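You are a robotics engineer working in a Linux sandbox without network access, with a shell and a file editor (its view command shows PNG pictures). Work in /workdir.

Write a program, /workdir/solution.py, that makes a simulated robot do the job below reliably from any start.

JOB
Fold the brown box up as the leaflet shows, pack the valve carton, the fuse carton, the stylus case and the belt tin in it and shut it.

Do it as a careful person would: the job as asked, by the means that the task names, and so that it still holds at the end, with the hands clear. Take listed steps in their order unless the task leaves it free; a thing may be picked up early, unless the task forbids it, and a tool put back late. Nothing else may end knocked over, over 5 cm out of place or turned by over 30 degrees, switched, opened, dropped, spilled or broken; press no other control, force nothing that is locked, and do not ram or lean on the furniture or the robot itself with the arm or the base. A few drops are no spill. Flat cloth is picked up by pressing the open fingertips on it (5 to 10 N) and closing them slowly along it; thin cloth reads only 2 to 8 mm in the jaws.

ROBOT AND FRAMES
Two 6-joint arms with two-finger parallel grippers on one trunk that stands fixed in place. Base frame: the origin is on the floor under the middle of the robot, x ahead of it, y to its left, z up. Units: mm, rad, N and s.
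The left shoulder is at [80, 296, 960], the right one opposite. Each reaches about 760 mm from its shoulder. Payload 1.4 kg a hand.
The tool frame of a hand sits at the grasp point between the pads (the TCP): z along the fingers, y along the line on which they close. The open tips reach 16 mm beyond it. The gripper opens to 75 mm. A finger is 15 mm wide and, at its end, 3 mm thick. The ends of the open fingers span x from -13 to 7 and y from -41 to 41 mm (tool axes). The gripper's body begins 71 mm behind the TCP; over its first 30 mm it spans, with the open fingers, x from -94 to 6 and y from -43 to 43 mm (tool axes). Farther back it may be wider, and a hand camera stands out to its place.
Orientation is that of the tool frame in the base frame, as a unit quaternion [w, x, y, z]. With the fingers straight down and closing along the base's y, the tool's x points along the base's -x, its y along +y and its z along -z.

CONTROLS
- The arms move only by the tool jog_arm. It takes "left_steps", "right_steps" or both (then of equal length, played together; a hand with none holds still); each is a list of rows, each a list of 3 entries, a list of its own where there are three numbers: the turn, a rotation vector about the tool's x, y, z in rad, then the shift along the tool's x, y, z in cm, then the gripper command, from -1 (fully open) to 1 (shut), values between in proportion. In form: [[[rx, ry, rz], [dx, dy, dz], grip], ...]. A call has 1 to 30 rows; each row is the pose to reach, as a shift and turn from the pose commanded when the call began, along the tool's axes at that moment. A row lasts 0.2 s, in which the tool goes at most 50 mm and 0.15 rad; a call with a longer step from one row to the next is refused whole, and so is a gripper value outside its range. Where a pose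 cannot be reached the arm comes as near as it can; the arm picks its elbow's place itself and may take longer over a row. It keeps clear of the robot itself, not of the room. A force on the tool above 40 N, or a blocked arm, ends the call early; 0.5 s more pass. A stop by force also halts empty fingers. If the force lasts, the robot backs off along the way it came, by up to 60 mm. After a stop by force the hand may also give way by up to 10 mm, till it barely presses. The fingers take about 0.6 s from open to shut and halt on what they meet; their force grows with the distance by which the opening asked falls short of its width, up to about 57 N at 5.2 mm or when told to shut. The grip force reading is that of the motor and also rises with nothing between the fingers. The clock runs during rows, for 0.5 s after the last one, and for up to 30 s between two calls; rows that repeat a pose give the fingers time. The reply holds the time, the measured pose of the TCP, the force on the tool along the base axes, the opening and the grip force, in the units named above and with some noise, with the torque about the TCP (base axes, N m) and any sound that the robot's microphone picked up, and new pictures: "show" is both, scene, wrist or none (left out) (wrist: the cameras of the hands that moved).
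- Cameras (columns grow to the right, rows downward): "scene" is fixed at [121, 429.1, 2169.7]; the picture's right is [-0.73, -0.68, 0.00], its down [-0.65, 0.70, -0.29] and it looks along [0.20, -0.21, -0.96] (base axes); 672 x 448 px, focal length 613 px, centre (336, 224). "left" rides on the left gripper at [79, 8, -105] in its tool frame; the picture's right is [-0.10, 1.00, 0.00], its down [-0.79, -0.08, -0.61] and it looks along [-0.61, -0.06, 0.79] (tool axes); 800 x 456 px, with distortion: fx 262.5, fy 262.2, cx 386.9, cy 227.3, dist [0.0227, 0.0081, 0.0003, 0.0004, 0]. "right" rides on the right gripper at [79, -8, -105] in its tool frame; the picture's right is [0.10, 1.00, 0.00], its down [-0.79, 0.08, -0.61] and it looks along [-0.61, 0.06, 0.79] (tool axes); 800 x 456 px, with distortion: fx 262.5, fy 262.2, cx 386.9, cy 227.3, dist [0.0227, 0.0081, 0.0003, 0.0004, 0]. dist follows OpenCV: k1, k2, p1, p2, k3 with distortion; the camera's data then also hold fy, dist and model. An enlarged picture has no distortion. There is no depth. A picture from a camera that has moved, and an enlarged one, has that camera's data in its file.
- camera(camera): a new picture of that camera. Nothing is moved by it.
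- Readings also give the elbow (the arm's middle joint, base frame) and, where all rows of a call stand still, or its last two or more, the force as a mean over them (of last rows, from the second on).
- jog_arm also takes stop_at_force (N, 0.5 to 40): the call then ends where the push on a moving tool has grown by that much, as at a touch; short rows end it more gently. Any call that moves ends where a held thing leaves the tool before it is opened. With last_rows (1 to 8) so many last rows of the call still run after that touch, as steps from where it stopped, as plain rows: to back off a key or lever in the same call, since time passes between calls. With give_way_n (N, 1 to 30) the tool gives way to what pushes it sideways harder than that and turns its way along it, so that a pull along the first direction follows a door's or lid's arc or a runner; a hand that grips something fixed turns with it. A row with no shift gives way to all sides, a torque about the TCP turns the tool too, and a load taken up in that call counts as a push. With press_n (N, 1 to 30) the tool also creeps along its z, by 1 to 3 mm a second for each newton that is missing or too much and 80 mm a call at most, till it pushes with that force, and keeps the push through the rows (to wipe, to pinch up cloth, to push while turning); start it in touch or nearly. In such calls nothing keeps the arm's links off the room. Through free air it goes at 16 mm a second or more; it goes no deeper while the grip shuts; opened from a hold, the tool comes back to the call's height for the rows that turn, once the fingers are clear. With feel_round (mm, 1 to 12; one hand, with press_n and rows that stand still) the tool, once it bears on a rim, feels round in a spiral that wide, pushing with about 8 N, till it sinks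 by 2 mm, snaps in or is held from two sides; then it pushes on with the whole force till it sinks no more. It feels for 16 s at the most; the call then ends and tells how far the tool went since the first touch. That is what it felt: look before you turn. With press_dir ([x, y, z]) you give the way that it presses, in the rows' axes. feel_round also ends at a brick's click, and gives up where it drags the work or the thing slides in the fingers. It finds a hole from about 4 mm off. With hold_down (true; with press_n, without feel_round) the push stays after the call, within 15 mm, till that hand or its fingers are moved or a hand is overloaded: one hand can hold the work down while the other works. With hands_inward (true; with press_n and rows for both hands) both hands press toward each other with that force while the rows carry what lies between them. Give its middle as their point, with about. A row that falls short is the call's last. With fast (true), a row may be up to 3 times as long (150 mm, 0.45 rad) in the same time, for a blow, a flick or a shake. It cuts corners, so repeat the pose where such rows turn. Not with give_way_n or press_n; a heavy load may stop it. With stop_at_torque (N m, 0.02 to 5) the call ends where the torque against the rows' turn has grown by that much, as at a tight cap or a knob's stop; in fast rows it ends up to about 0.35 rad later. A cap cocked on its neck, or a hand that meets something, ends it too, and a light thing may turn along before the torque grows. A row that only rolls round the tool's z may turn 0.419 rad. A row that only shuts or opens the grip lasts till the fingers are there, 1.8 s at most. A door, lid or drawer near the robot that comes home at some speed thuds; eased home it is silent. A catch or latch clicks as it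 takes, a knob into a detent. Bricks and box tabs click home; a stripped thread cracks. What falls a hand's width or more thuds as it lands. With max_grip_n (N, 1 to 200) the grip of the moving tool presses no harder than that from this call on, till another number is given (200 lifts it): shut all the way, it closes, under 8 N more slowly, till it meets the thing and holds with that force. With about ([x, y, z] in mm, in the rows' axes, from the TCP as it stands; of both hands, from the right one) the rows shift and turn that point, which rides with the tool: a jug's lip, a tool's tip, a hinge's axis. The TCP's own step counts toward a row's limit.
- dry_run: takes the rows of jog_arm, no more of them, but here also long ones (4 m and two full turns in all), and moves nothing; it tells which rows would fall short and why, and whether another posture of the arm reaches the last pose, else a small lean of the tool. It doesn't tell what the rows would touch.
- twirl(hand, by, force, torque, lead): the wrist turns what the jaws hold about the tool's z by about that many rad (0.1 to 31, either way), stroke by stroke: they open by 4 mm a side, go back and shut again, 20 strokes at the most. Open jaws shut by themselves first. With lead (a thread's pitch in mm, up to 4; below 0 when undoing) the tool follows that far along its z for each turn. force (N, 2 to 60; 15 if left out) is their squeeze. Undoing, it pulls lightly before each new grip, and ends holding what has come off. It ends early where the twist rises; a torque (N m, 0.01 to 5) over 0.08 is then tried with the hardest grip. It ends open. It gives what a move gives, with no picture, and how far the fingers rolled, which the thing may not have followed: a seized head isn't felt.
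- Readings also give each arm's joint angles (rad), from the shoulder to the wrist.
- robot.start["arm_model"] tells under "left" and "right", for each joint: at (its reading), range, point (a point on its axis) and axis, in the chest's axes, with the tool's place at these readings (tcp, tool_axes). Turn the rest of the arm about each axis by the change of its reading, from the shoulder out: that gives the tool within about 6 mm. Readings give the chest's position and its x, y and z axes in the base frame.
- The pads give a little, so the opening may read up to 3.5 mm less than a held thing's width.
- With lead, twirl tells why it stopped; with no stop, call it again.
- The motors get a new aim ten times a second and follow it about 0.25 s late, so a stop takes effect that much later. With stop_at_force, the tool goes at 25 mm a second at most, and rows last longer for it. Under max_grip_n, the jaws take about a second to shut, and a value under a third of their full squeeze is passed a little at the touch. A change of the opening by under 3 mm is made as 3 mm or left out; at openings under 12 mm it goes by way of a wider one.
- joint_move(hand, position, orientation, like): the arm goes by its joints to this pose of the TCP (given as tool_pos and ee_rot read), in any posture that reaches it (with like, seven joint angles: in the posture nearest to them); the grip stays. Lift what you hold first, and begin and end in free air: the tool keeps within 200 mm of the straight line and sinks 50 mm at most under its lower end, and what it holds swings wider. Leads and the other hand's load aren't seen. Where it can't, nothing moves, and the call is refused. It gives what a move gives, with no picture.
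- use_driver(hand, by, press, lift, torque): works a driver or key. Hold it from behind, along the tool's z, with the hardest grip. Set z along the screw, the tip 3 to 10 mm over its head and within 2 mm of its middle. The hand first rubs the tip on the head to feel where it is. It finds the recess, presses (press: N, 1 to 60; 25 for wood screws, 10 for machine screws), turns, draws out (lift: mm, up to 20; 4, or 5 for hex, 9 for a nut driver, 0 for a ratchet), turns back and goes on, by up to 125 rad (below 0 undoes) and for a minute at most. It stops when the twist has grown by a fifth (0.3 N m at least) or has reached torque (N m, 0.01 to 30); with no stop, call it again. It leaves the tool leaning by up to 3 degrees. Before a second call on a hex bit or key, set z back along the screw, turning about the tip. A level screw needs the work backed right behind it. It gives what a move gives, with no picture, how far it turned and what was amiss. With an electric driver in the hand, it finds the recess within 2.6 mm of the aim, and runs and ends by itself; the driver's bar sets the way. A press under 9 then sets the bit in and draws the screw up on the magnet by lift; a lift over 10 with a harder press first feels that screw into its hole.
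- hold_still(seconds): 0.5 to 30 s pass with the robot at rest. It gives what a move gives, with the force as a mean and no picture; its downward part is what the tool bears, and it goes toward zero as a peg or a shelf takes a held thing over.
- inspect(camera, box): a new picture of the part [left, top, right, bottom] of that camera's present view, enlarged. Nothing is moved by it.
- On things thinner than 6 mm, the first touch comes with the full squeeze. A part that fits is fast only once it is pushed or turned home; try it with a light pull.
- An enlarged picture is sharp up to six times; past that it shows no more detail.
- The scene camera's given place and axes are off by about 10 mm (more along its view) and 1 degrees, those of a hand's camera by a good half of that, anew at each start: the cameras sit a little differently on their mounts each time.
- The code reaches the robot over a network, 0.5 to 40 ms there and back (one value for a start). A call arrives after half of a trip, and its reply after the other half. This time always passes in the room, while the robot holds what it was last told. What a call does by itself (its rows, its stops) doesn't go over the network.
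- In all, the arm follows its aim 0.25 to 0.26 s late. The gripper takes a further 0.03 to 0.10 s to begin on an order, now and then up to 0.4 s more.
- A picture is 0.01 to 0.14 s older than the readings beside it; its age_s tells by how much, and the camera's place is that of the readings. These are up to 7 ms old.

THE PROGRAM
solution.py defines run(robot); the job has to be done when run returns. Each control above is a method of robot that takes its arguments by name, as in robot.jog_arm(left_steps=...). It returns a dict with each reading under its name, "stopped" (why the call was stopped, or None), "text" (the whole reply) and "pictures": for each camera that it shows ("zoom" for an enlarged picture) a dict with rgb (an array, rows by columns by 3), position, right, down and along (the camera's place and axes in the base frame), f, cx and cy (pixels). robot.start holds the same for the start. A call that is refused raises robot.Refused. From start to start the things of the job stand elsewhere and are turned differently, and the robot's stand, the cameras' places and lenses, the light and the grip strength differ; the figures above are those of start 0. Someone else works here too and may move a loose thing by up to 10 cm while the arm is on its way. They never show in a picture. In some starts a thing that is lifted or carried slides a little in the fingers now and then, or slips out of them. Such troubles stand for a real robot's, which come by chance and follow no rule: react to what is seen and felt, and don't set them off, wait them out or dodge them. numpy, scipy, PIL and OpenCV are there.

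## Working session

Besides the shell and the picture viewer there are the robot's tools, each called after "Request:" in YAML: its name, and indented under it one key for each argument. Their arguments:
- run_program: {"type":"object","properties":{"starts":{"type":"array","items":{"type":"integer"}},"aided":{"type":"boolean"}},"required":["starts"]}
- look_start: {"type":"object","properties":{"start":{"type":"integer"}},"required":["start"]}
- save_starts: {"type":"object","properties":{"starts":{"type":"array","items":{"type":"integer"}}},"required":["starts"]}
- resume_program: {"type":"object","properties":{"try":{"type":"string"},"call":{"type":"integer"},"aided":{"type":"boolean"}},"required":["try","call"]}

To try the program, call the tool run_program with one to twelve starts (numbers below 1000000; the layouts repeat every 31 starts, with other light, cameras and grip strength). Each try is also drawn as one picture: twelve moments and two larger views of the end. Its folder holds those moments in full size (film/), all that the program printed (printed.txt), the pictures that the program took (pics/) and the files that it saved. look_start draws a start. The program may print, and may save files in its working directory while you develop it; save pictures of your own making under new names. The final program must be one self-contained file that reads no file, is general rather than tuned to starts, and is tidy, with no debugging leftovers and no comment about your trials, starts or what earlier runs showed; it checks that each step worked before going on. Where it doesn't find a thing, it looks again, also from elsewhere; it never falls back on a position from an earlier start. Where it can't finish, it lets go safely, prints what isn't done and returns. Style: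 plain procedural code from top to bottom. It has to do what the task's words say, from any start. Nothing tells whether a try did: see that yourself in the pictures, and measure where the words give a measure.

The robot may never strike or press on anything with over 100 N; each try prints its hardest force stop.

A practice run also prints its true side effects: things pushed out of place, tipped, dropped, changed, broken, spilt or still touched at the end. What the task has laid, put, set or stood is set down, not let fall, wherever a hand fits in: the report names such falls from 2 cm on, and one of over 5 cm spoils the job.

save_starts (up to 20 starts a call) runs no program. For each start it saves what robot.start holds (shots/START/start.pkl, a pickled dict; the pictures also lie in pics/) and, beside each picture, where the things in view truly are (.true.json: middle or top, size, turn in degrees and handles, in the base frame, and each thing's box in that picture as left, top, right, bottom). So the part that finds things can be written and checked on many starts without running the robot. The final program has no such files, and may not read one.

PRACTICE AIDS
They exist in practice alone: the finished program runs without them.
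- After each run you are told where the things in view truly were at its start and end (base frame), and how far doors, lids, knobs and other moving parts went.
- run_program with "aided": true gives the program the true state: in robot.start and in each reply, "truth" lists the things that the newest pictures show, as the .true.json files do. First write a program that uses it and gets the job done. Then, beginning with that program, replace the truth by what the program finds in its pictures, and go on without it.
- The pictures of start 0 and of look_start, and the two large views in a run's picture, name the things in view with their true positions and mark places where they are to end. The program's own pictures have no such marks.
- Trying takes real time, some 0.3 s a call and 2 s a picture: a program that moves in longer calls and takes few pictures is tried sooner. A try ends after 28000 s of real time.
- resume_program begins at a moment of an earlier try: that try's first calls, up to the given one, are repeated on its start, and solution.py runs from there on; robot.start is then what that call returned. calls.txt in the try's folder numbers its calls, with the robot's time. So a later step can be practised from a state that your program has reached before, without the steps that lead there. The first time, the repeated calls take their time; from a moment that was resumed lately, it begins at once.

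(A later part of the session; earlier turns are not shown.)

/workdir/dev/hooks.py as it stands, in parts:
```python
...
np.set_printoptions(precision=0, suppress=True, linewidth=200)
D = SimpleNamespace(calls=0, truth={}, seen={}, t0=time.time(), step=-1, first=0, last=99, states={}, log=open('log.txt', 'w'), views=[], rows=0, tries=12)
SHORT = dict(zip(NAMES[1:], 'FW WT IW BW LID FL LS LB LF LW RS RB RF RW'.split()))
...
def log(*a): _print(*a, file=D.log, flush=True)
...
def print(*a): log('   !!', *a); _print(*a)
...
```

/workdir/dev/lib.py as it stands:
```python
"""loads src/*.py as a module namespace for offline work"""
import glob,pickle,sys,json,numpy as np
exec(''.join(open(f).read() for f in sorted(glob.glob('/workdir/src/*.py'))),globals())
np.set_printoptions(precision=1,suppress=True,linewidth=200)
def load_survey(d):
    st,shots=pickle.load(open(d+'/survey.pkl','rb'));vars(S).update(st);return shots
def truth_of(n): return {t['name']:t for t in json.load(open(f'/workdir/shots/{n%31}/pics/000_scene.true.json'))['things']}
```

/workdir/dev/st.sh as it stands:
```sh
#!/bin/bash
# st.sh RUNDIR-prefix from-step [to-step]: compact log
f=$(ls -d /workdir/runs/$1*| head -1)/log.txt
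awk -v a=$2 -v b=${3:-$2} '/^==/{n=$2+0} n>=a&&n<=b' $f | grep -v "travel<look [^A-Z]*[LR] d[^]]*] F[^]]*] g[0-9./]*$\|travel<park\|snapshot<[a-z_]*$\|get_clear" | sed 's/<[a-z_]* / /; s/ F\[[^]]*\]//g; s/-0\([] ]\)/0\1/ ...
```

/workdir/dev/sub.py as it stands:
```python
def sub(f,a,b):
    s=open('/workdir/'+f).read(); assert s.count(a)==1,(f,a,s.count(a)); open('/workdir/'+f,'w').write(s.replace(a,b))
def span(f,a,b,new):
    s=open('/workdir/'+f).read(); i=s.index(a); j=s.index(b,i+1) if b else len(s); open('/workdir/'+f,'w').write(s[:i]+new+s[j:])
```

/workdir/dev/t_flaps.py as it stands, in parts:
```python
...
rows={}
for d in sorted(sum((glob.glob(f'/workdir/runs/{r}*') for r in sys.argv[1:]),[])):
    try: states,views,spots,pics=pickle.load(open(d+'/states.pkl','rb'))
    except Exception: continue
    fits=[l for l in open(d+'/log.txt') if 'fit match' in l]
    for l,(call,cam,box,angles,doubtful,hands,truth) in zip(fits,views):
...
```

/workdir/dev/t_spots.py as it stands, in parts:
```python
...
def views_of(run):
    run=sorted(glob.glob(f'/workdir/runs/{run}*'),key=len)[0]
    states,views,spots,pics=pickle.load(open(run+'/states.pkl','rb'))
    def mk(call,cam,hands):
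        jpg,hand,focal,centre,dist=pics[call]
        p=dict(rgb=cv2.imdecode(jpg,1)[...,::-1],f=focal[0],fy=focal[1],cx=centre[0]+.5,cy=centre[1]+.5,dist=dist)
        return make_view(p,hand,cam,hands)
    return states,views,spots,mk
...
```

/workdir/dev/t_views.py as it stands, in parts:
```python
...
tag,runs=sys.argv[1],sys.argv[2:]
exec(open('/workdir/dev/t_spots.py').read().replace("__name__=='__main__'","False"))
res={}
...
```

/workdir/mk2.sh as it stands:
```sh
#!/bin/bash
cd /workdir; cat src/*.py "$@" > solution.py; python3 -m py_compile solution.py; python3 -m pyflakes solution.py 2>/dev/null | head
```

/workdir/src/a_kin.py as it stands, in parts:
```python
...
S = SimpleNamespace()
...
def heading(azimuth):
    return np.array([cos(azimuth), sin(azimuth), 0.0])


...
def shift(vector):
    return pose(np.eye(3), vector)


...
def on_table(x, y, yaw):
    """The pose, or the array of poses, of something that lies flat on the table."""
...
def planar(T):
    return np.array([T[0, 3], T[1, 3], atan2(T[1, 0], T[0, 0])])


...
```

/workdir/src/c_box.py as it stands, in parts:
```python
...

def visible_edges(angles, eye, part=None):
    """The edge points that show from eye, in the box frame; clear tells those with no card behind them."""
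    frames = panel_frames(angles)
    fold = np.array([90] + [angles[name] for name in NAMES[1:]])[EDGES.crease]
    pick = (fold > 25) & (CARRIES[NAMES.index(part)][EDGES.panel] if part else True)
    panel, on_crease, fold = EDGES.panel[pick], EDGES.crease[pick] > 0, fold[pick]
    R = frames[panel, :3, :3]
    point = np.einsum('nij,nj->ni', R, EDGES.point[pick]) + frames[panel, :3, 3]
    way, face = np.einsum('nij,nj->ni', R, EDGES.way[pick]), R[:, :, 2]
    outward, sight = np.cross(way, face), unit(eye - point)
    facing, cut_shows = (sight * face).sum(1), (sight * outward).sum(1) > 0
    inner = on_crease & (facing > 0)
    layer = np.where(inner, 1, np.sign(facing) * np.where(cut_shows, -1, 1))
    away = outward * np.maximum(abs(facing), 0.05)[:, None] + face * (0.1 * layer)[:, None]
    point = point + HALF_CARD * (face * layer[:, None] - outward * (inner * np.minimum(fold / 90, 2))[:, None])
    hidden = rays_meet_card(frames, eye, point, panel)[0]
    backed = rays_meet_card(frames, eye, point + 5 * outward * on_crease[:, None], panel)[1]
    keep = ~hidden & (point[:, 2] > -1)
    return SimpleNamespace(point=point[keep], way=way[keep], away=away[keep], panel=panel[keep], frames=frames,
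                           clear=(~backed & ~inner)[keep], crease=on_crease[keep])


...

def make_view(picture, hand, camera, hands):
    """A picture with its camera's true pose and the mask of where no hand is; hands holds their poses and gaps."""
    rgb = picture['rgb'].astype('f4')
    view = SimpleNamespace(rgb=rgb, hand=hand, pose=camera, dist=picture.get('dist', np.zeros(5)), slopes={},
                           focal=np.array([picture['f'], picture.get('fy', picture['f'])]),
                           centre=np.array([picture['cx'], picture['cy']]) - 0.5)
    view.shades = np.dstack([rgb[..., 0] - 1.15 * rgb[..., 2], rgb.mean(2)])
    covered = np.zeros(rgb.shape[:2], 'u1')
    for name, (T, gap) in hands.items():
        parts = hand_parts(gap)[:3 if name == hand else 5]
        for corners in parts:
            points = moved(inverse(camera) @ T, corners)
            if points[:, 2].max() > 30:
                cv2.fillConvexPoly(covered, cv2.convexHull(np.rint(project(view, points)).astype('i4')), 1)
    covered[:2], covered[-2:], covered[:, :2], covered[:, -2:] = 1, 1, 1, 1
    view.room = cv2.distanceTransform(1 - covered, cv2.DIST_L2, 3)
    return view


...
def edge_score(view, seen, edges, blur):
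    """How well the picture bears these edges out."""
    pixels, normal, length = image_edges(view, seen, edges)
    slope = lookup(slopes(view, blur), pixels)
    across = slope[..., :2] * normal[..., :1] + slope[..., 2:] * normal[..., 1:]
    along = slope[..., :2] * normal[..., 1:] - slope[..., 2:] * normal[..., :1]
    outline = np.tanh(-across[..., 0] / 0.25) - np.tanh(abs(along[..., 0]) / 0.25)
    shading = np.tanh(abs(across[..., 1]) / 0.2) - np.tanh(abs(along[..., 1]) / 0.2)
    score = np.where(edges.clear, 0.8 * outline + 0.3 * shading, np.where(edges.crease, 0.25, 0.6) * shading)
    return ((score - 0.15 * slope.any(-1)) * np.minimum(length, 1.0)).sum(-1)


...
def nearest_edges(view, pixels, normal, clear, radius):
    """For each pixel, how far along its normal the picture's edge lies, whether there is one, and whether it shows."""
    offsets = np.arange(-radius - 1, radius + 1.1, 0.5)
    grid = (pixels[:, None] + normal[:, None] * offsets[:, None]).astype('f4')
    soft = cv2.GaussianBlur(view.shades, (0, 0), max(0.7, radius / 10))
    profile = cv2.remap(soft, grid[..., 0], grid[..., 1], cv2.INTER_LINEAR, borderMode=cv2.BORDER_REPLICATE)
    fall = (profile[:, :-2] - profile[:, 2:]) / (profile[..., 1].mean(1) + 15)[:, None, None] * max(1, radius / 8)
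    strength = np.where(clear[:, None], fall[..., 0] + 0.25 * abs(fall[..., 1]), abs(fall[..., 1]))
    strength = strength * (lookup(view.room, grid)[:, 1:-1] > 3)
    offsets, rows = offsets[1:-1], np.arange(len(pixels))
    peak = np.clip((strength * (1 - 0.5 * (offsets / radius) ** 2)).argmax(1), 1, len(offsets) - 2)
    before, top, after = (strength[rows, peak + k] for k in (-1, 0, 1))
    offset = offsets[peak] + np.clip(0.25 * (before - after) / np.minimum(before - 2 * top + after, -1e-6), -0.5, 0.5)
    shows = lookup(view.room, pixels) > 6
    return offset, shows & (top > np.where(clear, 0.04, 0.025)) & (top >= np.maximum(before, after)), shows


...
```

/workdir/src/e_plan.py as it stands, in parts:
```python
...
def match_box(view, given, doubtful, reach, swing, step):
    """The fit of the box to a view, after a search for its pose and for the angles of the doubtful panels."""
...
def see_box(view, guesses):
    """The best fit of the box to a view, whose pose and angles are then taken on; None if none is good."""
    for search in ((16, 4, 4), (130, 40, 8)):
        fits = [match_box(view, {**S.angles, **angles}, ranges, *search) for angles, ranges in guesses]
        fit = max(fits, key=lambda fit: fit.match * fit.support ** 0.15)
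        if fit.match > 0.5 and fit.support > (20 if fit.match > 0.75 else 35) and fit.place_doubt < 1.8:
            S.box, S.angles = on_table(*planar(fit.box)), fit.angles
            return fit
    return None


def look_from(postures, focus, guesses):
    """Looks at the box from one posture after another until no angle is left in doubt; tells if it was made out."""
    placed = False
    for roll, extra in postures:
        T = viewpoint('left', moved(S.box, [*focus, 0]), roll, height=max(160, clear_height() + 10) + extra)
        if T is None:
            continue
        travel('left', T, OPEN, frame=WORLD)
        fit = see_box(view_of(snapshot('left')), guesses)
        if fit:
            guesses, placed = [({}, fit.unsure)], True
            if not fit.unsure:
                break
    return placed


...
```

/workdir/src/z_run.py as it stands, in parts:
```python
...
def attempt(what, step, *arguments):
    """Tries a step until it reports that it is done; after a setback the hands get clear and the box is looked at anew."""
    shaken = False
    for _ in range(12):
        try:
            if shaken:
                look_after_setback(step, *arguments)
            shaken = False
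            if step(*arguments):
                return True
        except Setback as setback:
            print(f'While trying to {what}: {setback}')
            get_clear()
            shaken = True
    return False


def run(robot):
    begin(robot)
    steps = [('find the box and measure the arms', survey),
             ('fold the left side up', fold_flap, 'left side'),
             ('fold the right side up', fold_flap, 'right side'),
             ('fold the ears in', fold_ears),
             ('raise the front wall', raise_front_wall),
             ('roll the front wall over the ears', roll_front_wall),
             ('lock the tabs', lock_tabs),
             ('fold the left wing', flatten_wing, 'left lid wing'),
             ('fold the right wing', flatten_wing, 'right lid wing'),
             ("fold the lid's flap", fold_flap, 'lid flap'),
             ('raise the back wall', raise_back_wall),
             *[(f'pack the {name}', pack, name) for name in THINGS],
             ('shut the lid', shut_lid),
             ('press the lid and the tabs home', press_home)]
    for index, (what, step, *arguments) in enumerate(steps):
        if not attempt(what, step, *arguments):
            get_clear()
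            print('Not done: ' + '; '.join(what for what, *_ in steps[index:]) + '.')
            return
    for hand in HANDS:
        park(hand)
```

```bash
cd /workdir; cat > /tmp/t.py <<'E'
import sys
exec(open('/workdir/dev/t_spots.py').read().replace("__name__=='__main__'","False"))
states,views,spots,mk=views_of('107_start8007')
for call,cam,box,angles,doubtful,hands,truth in views:
    if call==251:
        v=mk(call,cam,hands);break
for n,(x,y) in dict(shade=(330,340),mid=(390,380),mid2=(420,400),br=(450,400),flap=(500,400),wing=(430,240),floor0=(50,330),side=(60,170),wood=(200,140),wood2=(530,210),wood3=(410,580),floor=(650,300),floor2=(600,420),mat=(300,600)).items():
    print(n,v.rgb[y//2-1:y//2+2,200+x//2-1:200+x//2+2].mean((0,1)).round())
import glob
print(len(glob.glob('/workdir/runs/*/states.pkl')))
for r in ('091','101','104','105','107'):
    n=0
    for d in glob.glob(f'/workdir/runs/{r}*'):
        try: s=pickle.load(open(d+'/states.pkl','rb')); n+=len(s[3])
        except Exception as e: pass
    print(r,n)
E
python3 /tmp/t.py; cat dev/t_views.py
```

```text
shade [182. 134.  85.]
mid [241. 194. 132.]
mid2 [242. 219. 162.]
br [247. 230. 176.]
flap [243. 238. 190.]
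wing [244. 214. 154.]
floor0 [235. 181. 119.]
side [91. 62. 34.]
wood [208. 152. 101.]
wood2 [242. 197. 143.]
wood3 [226. 166. 108.]
floor [195. 165. 131.]
floor2 [177. 152. 121.]
mat [192. 174. 152.]
95
091 625
101 519
104 600
105 434
107 167
"""t_views.py TAG RUN... : replays the saved box fits and stores the results under TAG"""
import sys
tag,runs=sys.argv[1],sys.argv[2:]
exec(open('/workdir/dev/t_spots.py').read().replace("__name__=='__main__'","False"))
res={}
for run in runs:
    states,views,spots,mk=views_of(run);seen=set();last=None
    for call,cam,box,angles,doubtful,hands,truth in views:
        key=(run,call,tuple(np.round(list(angles.values()))),tuple(doubtful))
        if key in seen or (run=='081_start3' and call>420): continue
        seen.add(key)
        if last!=call: view=mk(call,cam,hands);last=call
        S.box=box;fit=match_box(view,angles,doubtful,16,4,4);b=truth['brown box']
        err=planar(fit.box)-planar(on_table(*b['centre'][:2],b['yaw'])@shift([0,1.9,0]))
        true={n:truth['brown box '+n]['now'] for n in angles if 'brown box '+n in truth}
        res[key]=dict(match=fit.match,support=fit.support,doubt=fit.place_doubt,err=err,angles=fit.angles,true=true,doubtful=doubtful,given=angles,unsure=list(fit.unsure))
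pickle.dump(res,open(f'/tmp/views_{tag}.pkl','wb'))
```

```bash
cd /workdir; grep -h "CAL\|LOOK" runs/107_start8007/log.txt | cut -c1-250 | sed 's/ *LOOK \[[^]]*\] err//' | tr '\n' ' '; cat > dev/bench.py <<'E'
"""bench.py make | TAG [patch.py] : box fits on saved views against the truth"""
import sys,multiprocessing as mp,re
exec(open('/workdir/dev/t_spots.py').read().replace("__name__=='__main__'","False"))
if sys.argv[1]=='make':
    cases=[];rng=np.random.default_rng(0)
    for d in sorted(sum((glob.glob(f'/workdir/runs/{r}*') for r in ('091','101','105','107')),[])):
        states,views,spots,pics=pickle.load(open(d+'/states.pkl','rb'));fits=[l for l in open(d+'/log.txt') if 'fit match' in l];seen=set()
        for l,(call,cam,box,angles,doubtful,hands,truth) in zip(fits,views):
            b=truth.get('brown box')
            if not b or call in seen or 'lid flap' in doubtful and 'lid' in doubtful: continue
            seen.add(call);true=planar(on_table(*b['centre'][:2],b['yaw'])@shift([0,1.9,0]))
            if (abs(planar(box)-true)>[14,14,4]).any(): continue
            ta={n:truth['brown box '+n]['now'] for n in angles if 'brown box '+n in truth}
            if any(abs(ta[n]-angles[n])>15 for n in ta if n not in doubtful): continue
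            m=float(l.split()[2])
            if m<0.62 or rng.random()<0.14: cases.append((os.path.basename(d),call,cam,box,angles,doubtful,hands,true,ta,pics[call]))
    pickle.dump(cases,open('/tmp/cases.pkl','wb'));print(len(cases));sys.exit()
for f in sys.argv[2:]: exec(open(f).read())
cases=pickle.load(open('/tmp/cases.pkl','rb'))
def one(k):
    run,call,cam,box,angles,doubtful,hands,true,ta,(jpg,hand,focal,centre,dist)=cases[k]
    view=make_view(dict(rgb=cv2.imdecode(jpg,1)[...,::-1],f=focal[0],fy=focal[1],cx=centre[0]+.5,cy=centre[1]+.5,dist=dist),hand,cam,hands)
    S.box=box;fit=match_box(view,angles,doubtful,16,4,4);e=planar(fit.box)-true
    ok=fit.match>0.5 and fit.support>(20 if fit.match>0.75 else 35) and fit.place_doubt<1.8
    S.box=box@shift([0.0,0,0])@shift(45*heading(k*77.0));wrong=match_box(view,angles,doubtful,16,4,4)
    bad=np.hypot(*(planar(wrong.box)-true)[:2])>15
    return ok,fit.match,np.hypot(*e[:2]),abs(e[2]),max([abs(fit.angles[n]-ta[n]) for n in doubtful if n in ta and n not in fit.unsure] or [0]),len(fit.unsure)>0,wrong.match*bad*(wrong.support>35)
cv2.setNumThreads(1)
with mp.Pool(2) as p: R=np.array(p.map(one,range(len(cases))),float)
pickle.dump(R,open(f'/tmp/bench_{sys.argv[1]}.pkl','wb'));ok=R[:,0]>0
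print(sys.argv[1],'n',len(R),'refused',(~ok).sum(),'match pct',np.percentile(R[:,1],[5,25,50]).round(2).tolist(),'xy pct',np.percentile(R[ok,2],[50,90,99]).round(1).tolist(),'xy>6',(R[ok,2]>6).sum(),'yaw>2',(R[ok,3]>2).sum(),'angle>8',(R[ok,4]>8).sum(),'unsure',int(R[ok,5].sum()),'false match top',np.sort(R[:,6])[::-1][[0,2,5,10]].round(2).tolist())
E
export OMP_NUM_THREADS=1 OPENBLAS_NUM_THREADS=1; cat dev/lib.py | head -20; python3 dev/bench.py make; time python3 dev/bench.py base
```

```text
   CAL 16 cost 103 [0.4, -0.3, 0.3, 3.3, -1.5, 2.0, 17.7, 1.5, -2.3, -4.9, -2.0, 9.5, -0.1, -0.1, -0.0] [0.7, 0.4, -0.1, -0.6, 4.4, 5.2, -8.0, 1.5, 3.6, 2.2, -2.3, 2.8, -0.2, -0.3, 0.2]  [2 -10 -1]  [3 -8 -1]  [4 -5 -1]  [6 -5 -1]  [3 -2 -1] LB2/-2 RS74/62 RF69/75  [2 -8 -1]  [3 -8 -1]  [1 -10 -1]  [1 -9 -1]  [4 -6 -1] LW18/26  [0 -6 -1]  [-0 -5 -1]  [1 -7 -1]  [2 -6 -1] LW99/95 RW28/24  [1 -5 -0] LW99/95 RW28/24  [4 -5 0] LW99/95  [3 -5 -1] LW100/95  [0 -2 -1] FL36/31  [-2 12 -1] LW100/95 FL78/54 """loads src/*.py as a module namespace for offline work"""
import glob,pickle,sys,json,numpy as np
exec(''.join(open(f).read() for f in sorted(glob.glob('/workdir/src/*.py'))),globals())
np.set_printoptions(precision=1,suppress=True,linewidth=200)
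def load_survey(d):
    st,shots=pickle.load(open(d+'/survey.pkl','rb'));vars(S).update(st);return shots
def truth_of(n): return {t['name']:t for t in json.load(open(f'/workdir/shots/{n%31}/pics/000_scene.true.json'))['things']}
304
base n 304 refused 79 match pct [0.31, 0.5, 0.65] xy pct [4.1, 7.9, 11.5] xy>6 48 yaw>2 0 angle>8 5 unsure 53 false match top [0.68, 0.55, 0.48, 0.43]
real	1m3.733s
user	2m1.518s
sys	0m3.132s
```

```bash
cd /workdir; export OMP_NUM_THREADS=1 OPENBLAS_NUM_THREADS=1; grep -h "CAL" runs/10[147]*/log.txt | awk '{printf "%s:%s(%s) ", $2,$4,$11}'; echo; cat > /tmp/p1.py <<'E'
src=open('/workdir/src/c_box.py').read()
def patch(a,b):
    global src
    assert src.count(a)==1,a
    src=src.replace(a,b);exec(src[src.index('def visible_edges'):],globals())
patch("view.shades = np.dstack([rgb[..., 0] - 1.15 * rgb[..., 2], rgb.mean(2)])",
"""red = rgb[..., 0] + np.clip((rgb[..., 0] - 225) / 15, 0, 1) * np.maximum(0, 1.3 * rgb[..., 1] - rgb[..., 0])
    view.shades = np.dstack([red - 1.15 * rgb[..., 2], rgb.mean(2)])""")
E
cat > /tmp/p2.py <<'E'
patch("fall[..., 0] + 0.25 * abs(fall[..., 1])","np.maximum(fall[..., 0] + 0.25 * abs(fall[..., 1]), 0.4 * abs(fall[..., 1]))")
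E
cat > /tmp/p3.py <<'E'
patch("0.8 * outline + 0.3 * shading","np.maximum(0.8 * outline + 0.3 * shading, 0.5 * shading)")
E
python3 dev/bench.py v1 /tmp/p1.py;python3 dev/bench.py v2 /tmp/p1.py /tmp/p2.py; python3 dev/bench.py v3 /tmp/p1.py /tmp/p2.py /tmp/p3.py
```

```text
16:55(18.9,) 16:51(-1.1,) 16:96(17.8,) 16:73(0.5,) 16:47(-2.9,) 16:56(2.6,) 16:85(-22.9,) 16:44(5.3,) 16:62(-5.3,) 16:41(5.6,) 16:50(7.1,) 16:60(7.2,) 16:39(-2.8,) 16:72(0.8,) 16:50(-5.1,) 16:53(-23.1,) 16:40(-11.5,) 16:51(-4.0,) 16:48(6.0,) 16:65(17.0,) 15:107(17.7,) 16:49(-9.8,) 16:74(0.7,) 16:59(7.1,) 16:42(7.1,) 16:55(18.7,) 16:103(17.7,) 16:57(2.6,) 
v1 n 304 refused 9 match pct [0.54, 0.69, 0.78] xy pct [4.5, 8.3, 11.7] xy>6 87 yaw>2 0 angle>8 8 unsure 61 false match top [0.68, 0.62, 0.51, 0.44]
v2 n 304 refused 4 match pct [0.61, 0.73, 0.8] xy pct [4.4, 8.4, 11.7] xy>6 90 yaw>2 0 angle>8 10 unsure 66 false match top [0.72, 0.58, 0.53, 0.48]
v3 n 304 refused 2 match pct [0.63, 0.73, 0.8] xy pct [4.5, 8.2, 11.7] xy>6 92 yaw>2 0 angle>8 11 unsure 66 false match top [0.72, 0.59, 0.55, 0.47]
```

```bash
cd /workdir; export OMP_NUM_THREADS=1 OPENBLAS_NUM_THREADS=1; cat > /tmp/e.py <<'E'
exec(open('/workdir/dev/sub.py').read())
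sub('src/c_box.py',"    view.shades = np.dstack([rgb[..., 0] - 1.15 * rgb[..., 2], rgb.mean(2)])\n","    view.shades = np.dstack([brownness(rgb), rgb.mean(2)])\n")
sub('src/c_box.py',"def make_view(",'''def brownness(rgb):
    """How much redder than blue each pixel is; where brightly lit card has run out of red, that is told from the green."""
    red, green, blue = np.moveaxis(rgb, -1, 0)
    return red + np.clip((red - 225) / 15, 0, 1) * np.maximum(0, 1.3 * green - red) - 1.15 * blue


def make_view(''')
sub('src/c_box.py',"    strength = np.where(clear[:, None], fall[..., 0] + 0.25 * abs(fall[..., 1]), abs(fall[..., 1]))\n",
"""    contrast = abs(fall[..., 1])
    strength = np.where(clear[:, None], np.maximum(fall[..., 0] + 0.25 * contrast, 0.4 * contrast), contrast)
""")
sub('src/c_box.py',"    score = np.where(edges.clear, 0.8 * outline + 0.3 * shading, np.where(edges.crease, 0.25, 0.6) * shading)\n",
"""    score = np.where(edges.clear, np.maximum(0.8 * outline + 0.3 * shading, 0.5 * shading), np.where(edges.crease, 0.25, 0.6) * shading)
""")
span('src/e_plan.py',"    for search in ((16, 4, 4), (130, 40, 8)):","def look_from",'''    fits = []
    for search, enough in (((16, 4, 4), 0.68), ((130, 40, 8), 0.52)):
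        fits += [match_box(view, {**S.angles, **angles}, ranges, *search) for angles, ranges in guesses]
        fit = max(fits, key=lambda fit: fit.match * fit.support ** 0.15)
        if fit.match > enough and fit.support > (20 if fit.match > 0.75 else 35) and fit.place_doubt < 1.8:
            S.box, S.angles = on_table(*planar(fit.box)), fit.angles
            return fit
    return None


''')
E
python3 /tmp/e.py; python3 - <<'E'
import pickle,numpy as np
C=pickle.load(open('/tmp/cases.pkl','rb'));R=pickle.load(open('/tmp/bench_v3.pkl','rb'))
for c,r in zip(C,R):
    if r[4]>8 or not r[0] or r[6]>0.5: print(c[0],c[1],r.round(2).tolist(),{n:(s,round(c[8].get(n,-1))) for n,s in c[5].items()},(np.linalg.inv(c[3])@c[2])[:3,3].round())
E
grep -n "fit_box\|search_pose\|\.match" src/d_survey.py; dev/st.sh 107_start6 2 | head -3; awk '/^== 2/,/^== 3/' runs/107_start6/log.txt | grep -v "snapshot\|get_clear\|travel<\(look\|park\)" | sed 's/<[a-z_]* / /; s/-0\([] ]\)/0\1/g' | cut -c1-140 | head -60
```

```text
091_start33 445 [1.0, 0.81, 2.45, 0.32, 0.0, 0.0, 0.58] {} [ 10. -92. 119.]
091_start45 491 [1.0, 0.82, 2.57, 0.49, 0.0, 0.0, 0.64] {} [ -1. -72. 130.]
091_start47 84 [1.0, 0.86, 0.48, 0.57, 10.0, 0.0, 0.0] {'right side': ((0, 60), 35)} [-47.  52. 283.]
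091_start48 345 [1.0, 0.58, 2.01, 0.3, 42.5, 0.0, 0.0] {'right lid wing': ((0, 60), 54)} [-60. 135. 285.]
091_start48 353 [1.0, 0.56, 4.02, 0.5, 59.1, 0.0, 0.0] {'right lid wing': ((0, 60), 62)} [-60. 136. 285.]
091_start54 357 [1.0, 0.82, 2.88, 0.39, 0.02, 0.0, 0.59] {'right lid wing': ((15, 100), 66)} [-64. 145. 284.]
091_start58 332 [1.0, 0.77, 2.33, 0.56, 9.11, 0.0, 0.0] {'left lid wing': ((0, 60), 1)} [-248.  134.  360.]
101_start76 368 [1.0, 0.84, 0.78, 0.43, 0.54, 0.0, 0.56] {'right lid wing': ((50, 115), 94)} [-45. 122. 268.]
101_start76 483 [1.0, 0.79, 10.95, 0.18, 0.0, 0.0, 0.72] {} [-109.   54.  323.]
105_start12011 502 [1.0, 0.86, 1.74, 0.37, 3.44, 0.0, 0.55] {'right lid wing': ((0, 60), 22)} [-64. 119. 281.]
105_start6 527 [1.0, 0.76, 4.1, 0.36, 1.96, 0.0, 0.52] {'right lid wing': ((15, 100), 66)} [-60. 115. 288.]
105_start8007 239 [1.0, 0.78, 7.61, 0.32, 13.43, 0.0, 0.0] {'left front ear': ((0, 100), 78), 'right front ear': ((0, 100), 76), 'right back ear': ((0, 100), 79), 'left back ear': ((0, 100), 78)} [-52. -70. 292.]
105_start8007 341 [0.0, 0.39, 5.72, 0.01, 0.0, 1.0, 0.33] {'left lid wing': ((0, 80), 20)} [-179.  167.  253.]
105_start8007 492 [1.0, 0.74, 8.44, 0.64, 13.08, 0.0, 0.0] {'right lid wing': ((0, 60), 39)} [-105.   48.  364.]
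105_start8007 499 [1.0, 0.74, 7.71, 0.69, 58.29, 0.0, 0.0] {'right lid wing': ((0, 60), 60)} [-55. 139. 273.]
105_start8007 543 [1.0, 0.62, 3.61, 0.46, 9.77, 0.0, 0.0] {'lid flap': ((0, 80), 27)} [-32. 298. 254.]
105_start8007 549 [1.0, 0.63, 4.5, 0.93, 11.84, 0.0, 0.2] {'lid flap': ((0, 80), 27)} [-93. 286. 253.]
105_start8007 554 [1.0, 0.7, 3.72, 0.5, 10.31, 0.0, 0.0] {'lid flap': ((0, 80), 27)} [-42. 332. 253.]
107_start8007 381 [1.0, 0.79, 2.08, 1.25, 9.35, 0.0, 0.37] {'lid flap': ((0, 80), 31)} [-40. 320. 256.]
107_start8007 391 [0.0, 0.43, 11.91, 1.44, 24.27, 0.0, 0.0] {'lid flap': ((15, 100), 54)} [-40. 322. 257.]
88:        guess = search_pose(view, S.box, FLAT, reach, swing, step)
89:        fits.append(fit_box(view, guess, FLAT, {}, [30, 30, 30, 5, 5, 8], (24, 24, 16, 12, 8, 5, 4, 3, 3)[0 if step > 5 else 3:]))
90:        if fits[-1].match > 0.6 and fits[-1].support > 80:
92:    fit = max(fits, key=lambda fit: fit.match * fit.support)
93:    if fit.match < least or fit.support < 80:
== 2 fold the right side up
   PLAN [370 292 -18] margin 26 worth 0 90
#85 travel L d[-1 0 -1] g74 
== 2 fold the right side up
   PLAN [370 292 -18] margin 26 worth 0 90
#85 travel L d[-1 0 -1] F[0 1 0] g74.9/0
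#86 land L d[-3 0 -1] F[-8 -1 18] g74.6/0
#87 pry L d[-2 0 -2] F[6 0 16] g65.7/12
#88 pry L d[6 -1 1] F[-1 1 5] g74.6/0 RS7
#89 land L d[2 -1 -1] F[-3 -1 18] g74.2/0
#90 pry L d[1 0 -1] F[4 0 18] g64.0/9
#91 pry L d[9 -2 2] F[-5 -1 7] g74.9/0 brown[366 291 741 -18 0]
#92 raise_flap L d[1 0 2] F[0 -1 -3] g74.9/0
   fit match 0.86 support 145 doubt 0.3 {'RS': (18, 4.0)}
   fit match 0.91 support 142 doubt 0.6 {'RS': (7, 2.6)}
   LOOK [369 289 -18] err [3 -4 0]
   PLAN [369 289 -18] margin 26 worth 0 90
#99 travel L d[-2 -1 -1] F[0 1 1] g74.9/0
#100 land L d[-2 -2 -1] F[-1 -1 19] g74.6/0
#101 pry L d[-2 -1 -2] F[4 0 17] g63.0/8
#102 pry L d[2 4 6] F[3 0 -1] g58.7/0 RS8 STOP stopped in row 5 (left hand): the force on the tool passed its limit at 40 N (th
   !! While trying to fold the right side up: a move ended early: stopped in row 5 (left hand): the force on the tool passed its limit at 40
#105 anchor<park
#108 anchor<park
   fit match 0.92 support 156 doubt 0.3 {'RS': (7, 3.5)}
   fit match 0.91 support 142 doubt 0.7 {'RS': (7, 2.7)}
   LOOK [369 289 -18] err [3 -4 0]
   PLAN [369 289 -18] margin 26 worth 0 90
#114 travel L d[-2 1 -1] F[0 0 0] g74.9/0
#115 land L d[-2 -2 -1] F[-1 -1 19] g74.2/0
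#116 pry L d[-1 0 -2] F[4 -1 18] g61.7/8
#117 pry L d[9 -2 2] F[-4 0 6] g74.9/0 brown[361 293 741 -19 0] RS10
#118 land L d[1 -4 -1] F[0 0 21] g74.6/0
#119 pry L d[-3 -2 -2] F[4 0 18] g57.8/7 brown[363 292 741 -19 0]
#120 pry L d[8 0 2] F[-4 -1 4] g74.6/0 brown[356 294 741 -19 0] RS14
#121 raise_flap L d[3 2 3] F[7 0 -2] g74.6/0
   fit match 0.88 support 141 doubt 0.3 {'RS': (14, 2.1)}
   LOOK [360 293 -19] err [3 -2 0]
   PLAN [360 293 -19] margin 26 worth 0 90
#125 travel L d[-31 3 74] F[1 1 0] g74.6/0
#126 travel L d[-2 1 -1] F[-1 1 1] g74.6/0
#127 land L d[-3 -2 -1] F[-4 -1 19] g74.2/0
#128 pry L d[-1 0 -1] F[2 0 17] g60.4/10
#129 pry L d[6 -1 2] F[-5 0 5] g74.9/0 brown[345 298 741 -20 0] RS17
#130 raise_flap L d[0 1 3] F[4 -1 -3] g74.9/0
   fit match 0.83 support 135 doubt 0.3 {'RS': (18, 1.7)}
   LOOK [348 297 -20] err [3 -3 0]
   PLAN [348 297 -20] margin 26 worth 0 90
#134 travel L d[-32 4 74] F[-3 0 0] g74.9/0
#135 travel L d[-2 1 -1] F[-1 -1 1] g74.9/0
#136 land L d[-2 -1 -1] F[-1 1 19] g74.6/0
#137 pry L d[-3 0 -2] F[4 1 18] g61.1/9
#138 pry L d[4 0 1] F[-2 0 6] g74.6/0 brown[332 303 741 -21 0] RS20
#139 raise_flap L d[0 -1 2] F[-2 0 -3] g74.6/0
   fit match 0.79 support 131 doubt 0.4 {'RS': (20, 1.4)}
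   LOOK [335 302 -21] err [2 -2 0]
   PLAN [335 302 -21] margin 23 worth 0 90
#143 travel L d[-33 4 74] F[-6 -1 0] g74.6/0
#144 travel L d[-2 0 -1] F[5 -1 -1] g74.6/0
#145 land L d[-2 -2 -1] F[-1 0 20] g74.2/0
#146 pry L d[-3 -1 -2] F[3 0 17] g60.1/10
#147 pry L d[8 -2 1] F[-4 -1 6] g74.9/0 brown[325 307 741 -22 0] RS28 LS76
#148 raise_flap L d[3 0 1] F[-1 -1 0] g74.9/0
```

```bash
cd /workdir; sed -i 's/    for _ in range(12):/    for _ in range(20):/' src/z_run.py; sed -i 's/tries=12)/tries=20)/' dev/hooks.py; ./mk2.sh dev/hooks.py; python3 -c "import solution"; python3 -c "
import random
random.seed(1);print([l+31*random.randrange(500,32000) for l in (1,10,11,15,28,8,9,4,13,22,5,19)])"
```

```text
[151963, 593691, 876319, 830443, 791365, 79585, 274607, 135257, 518767, 788507, 472073, 495213]
```

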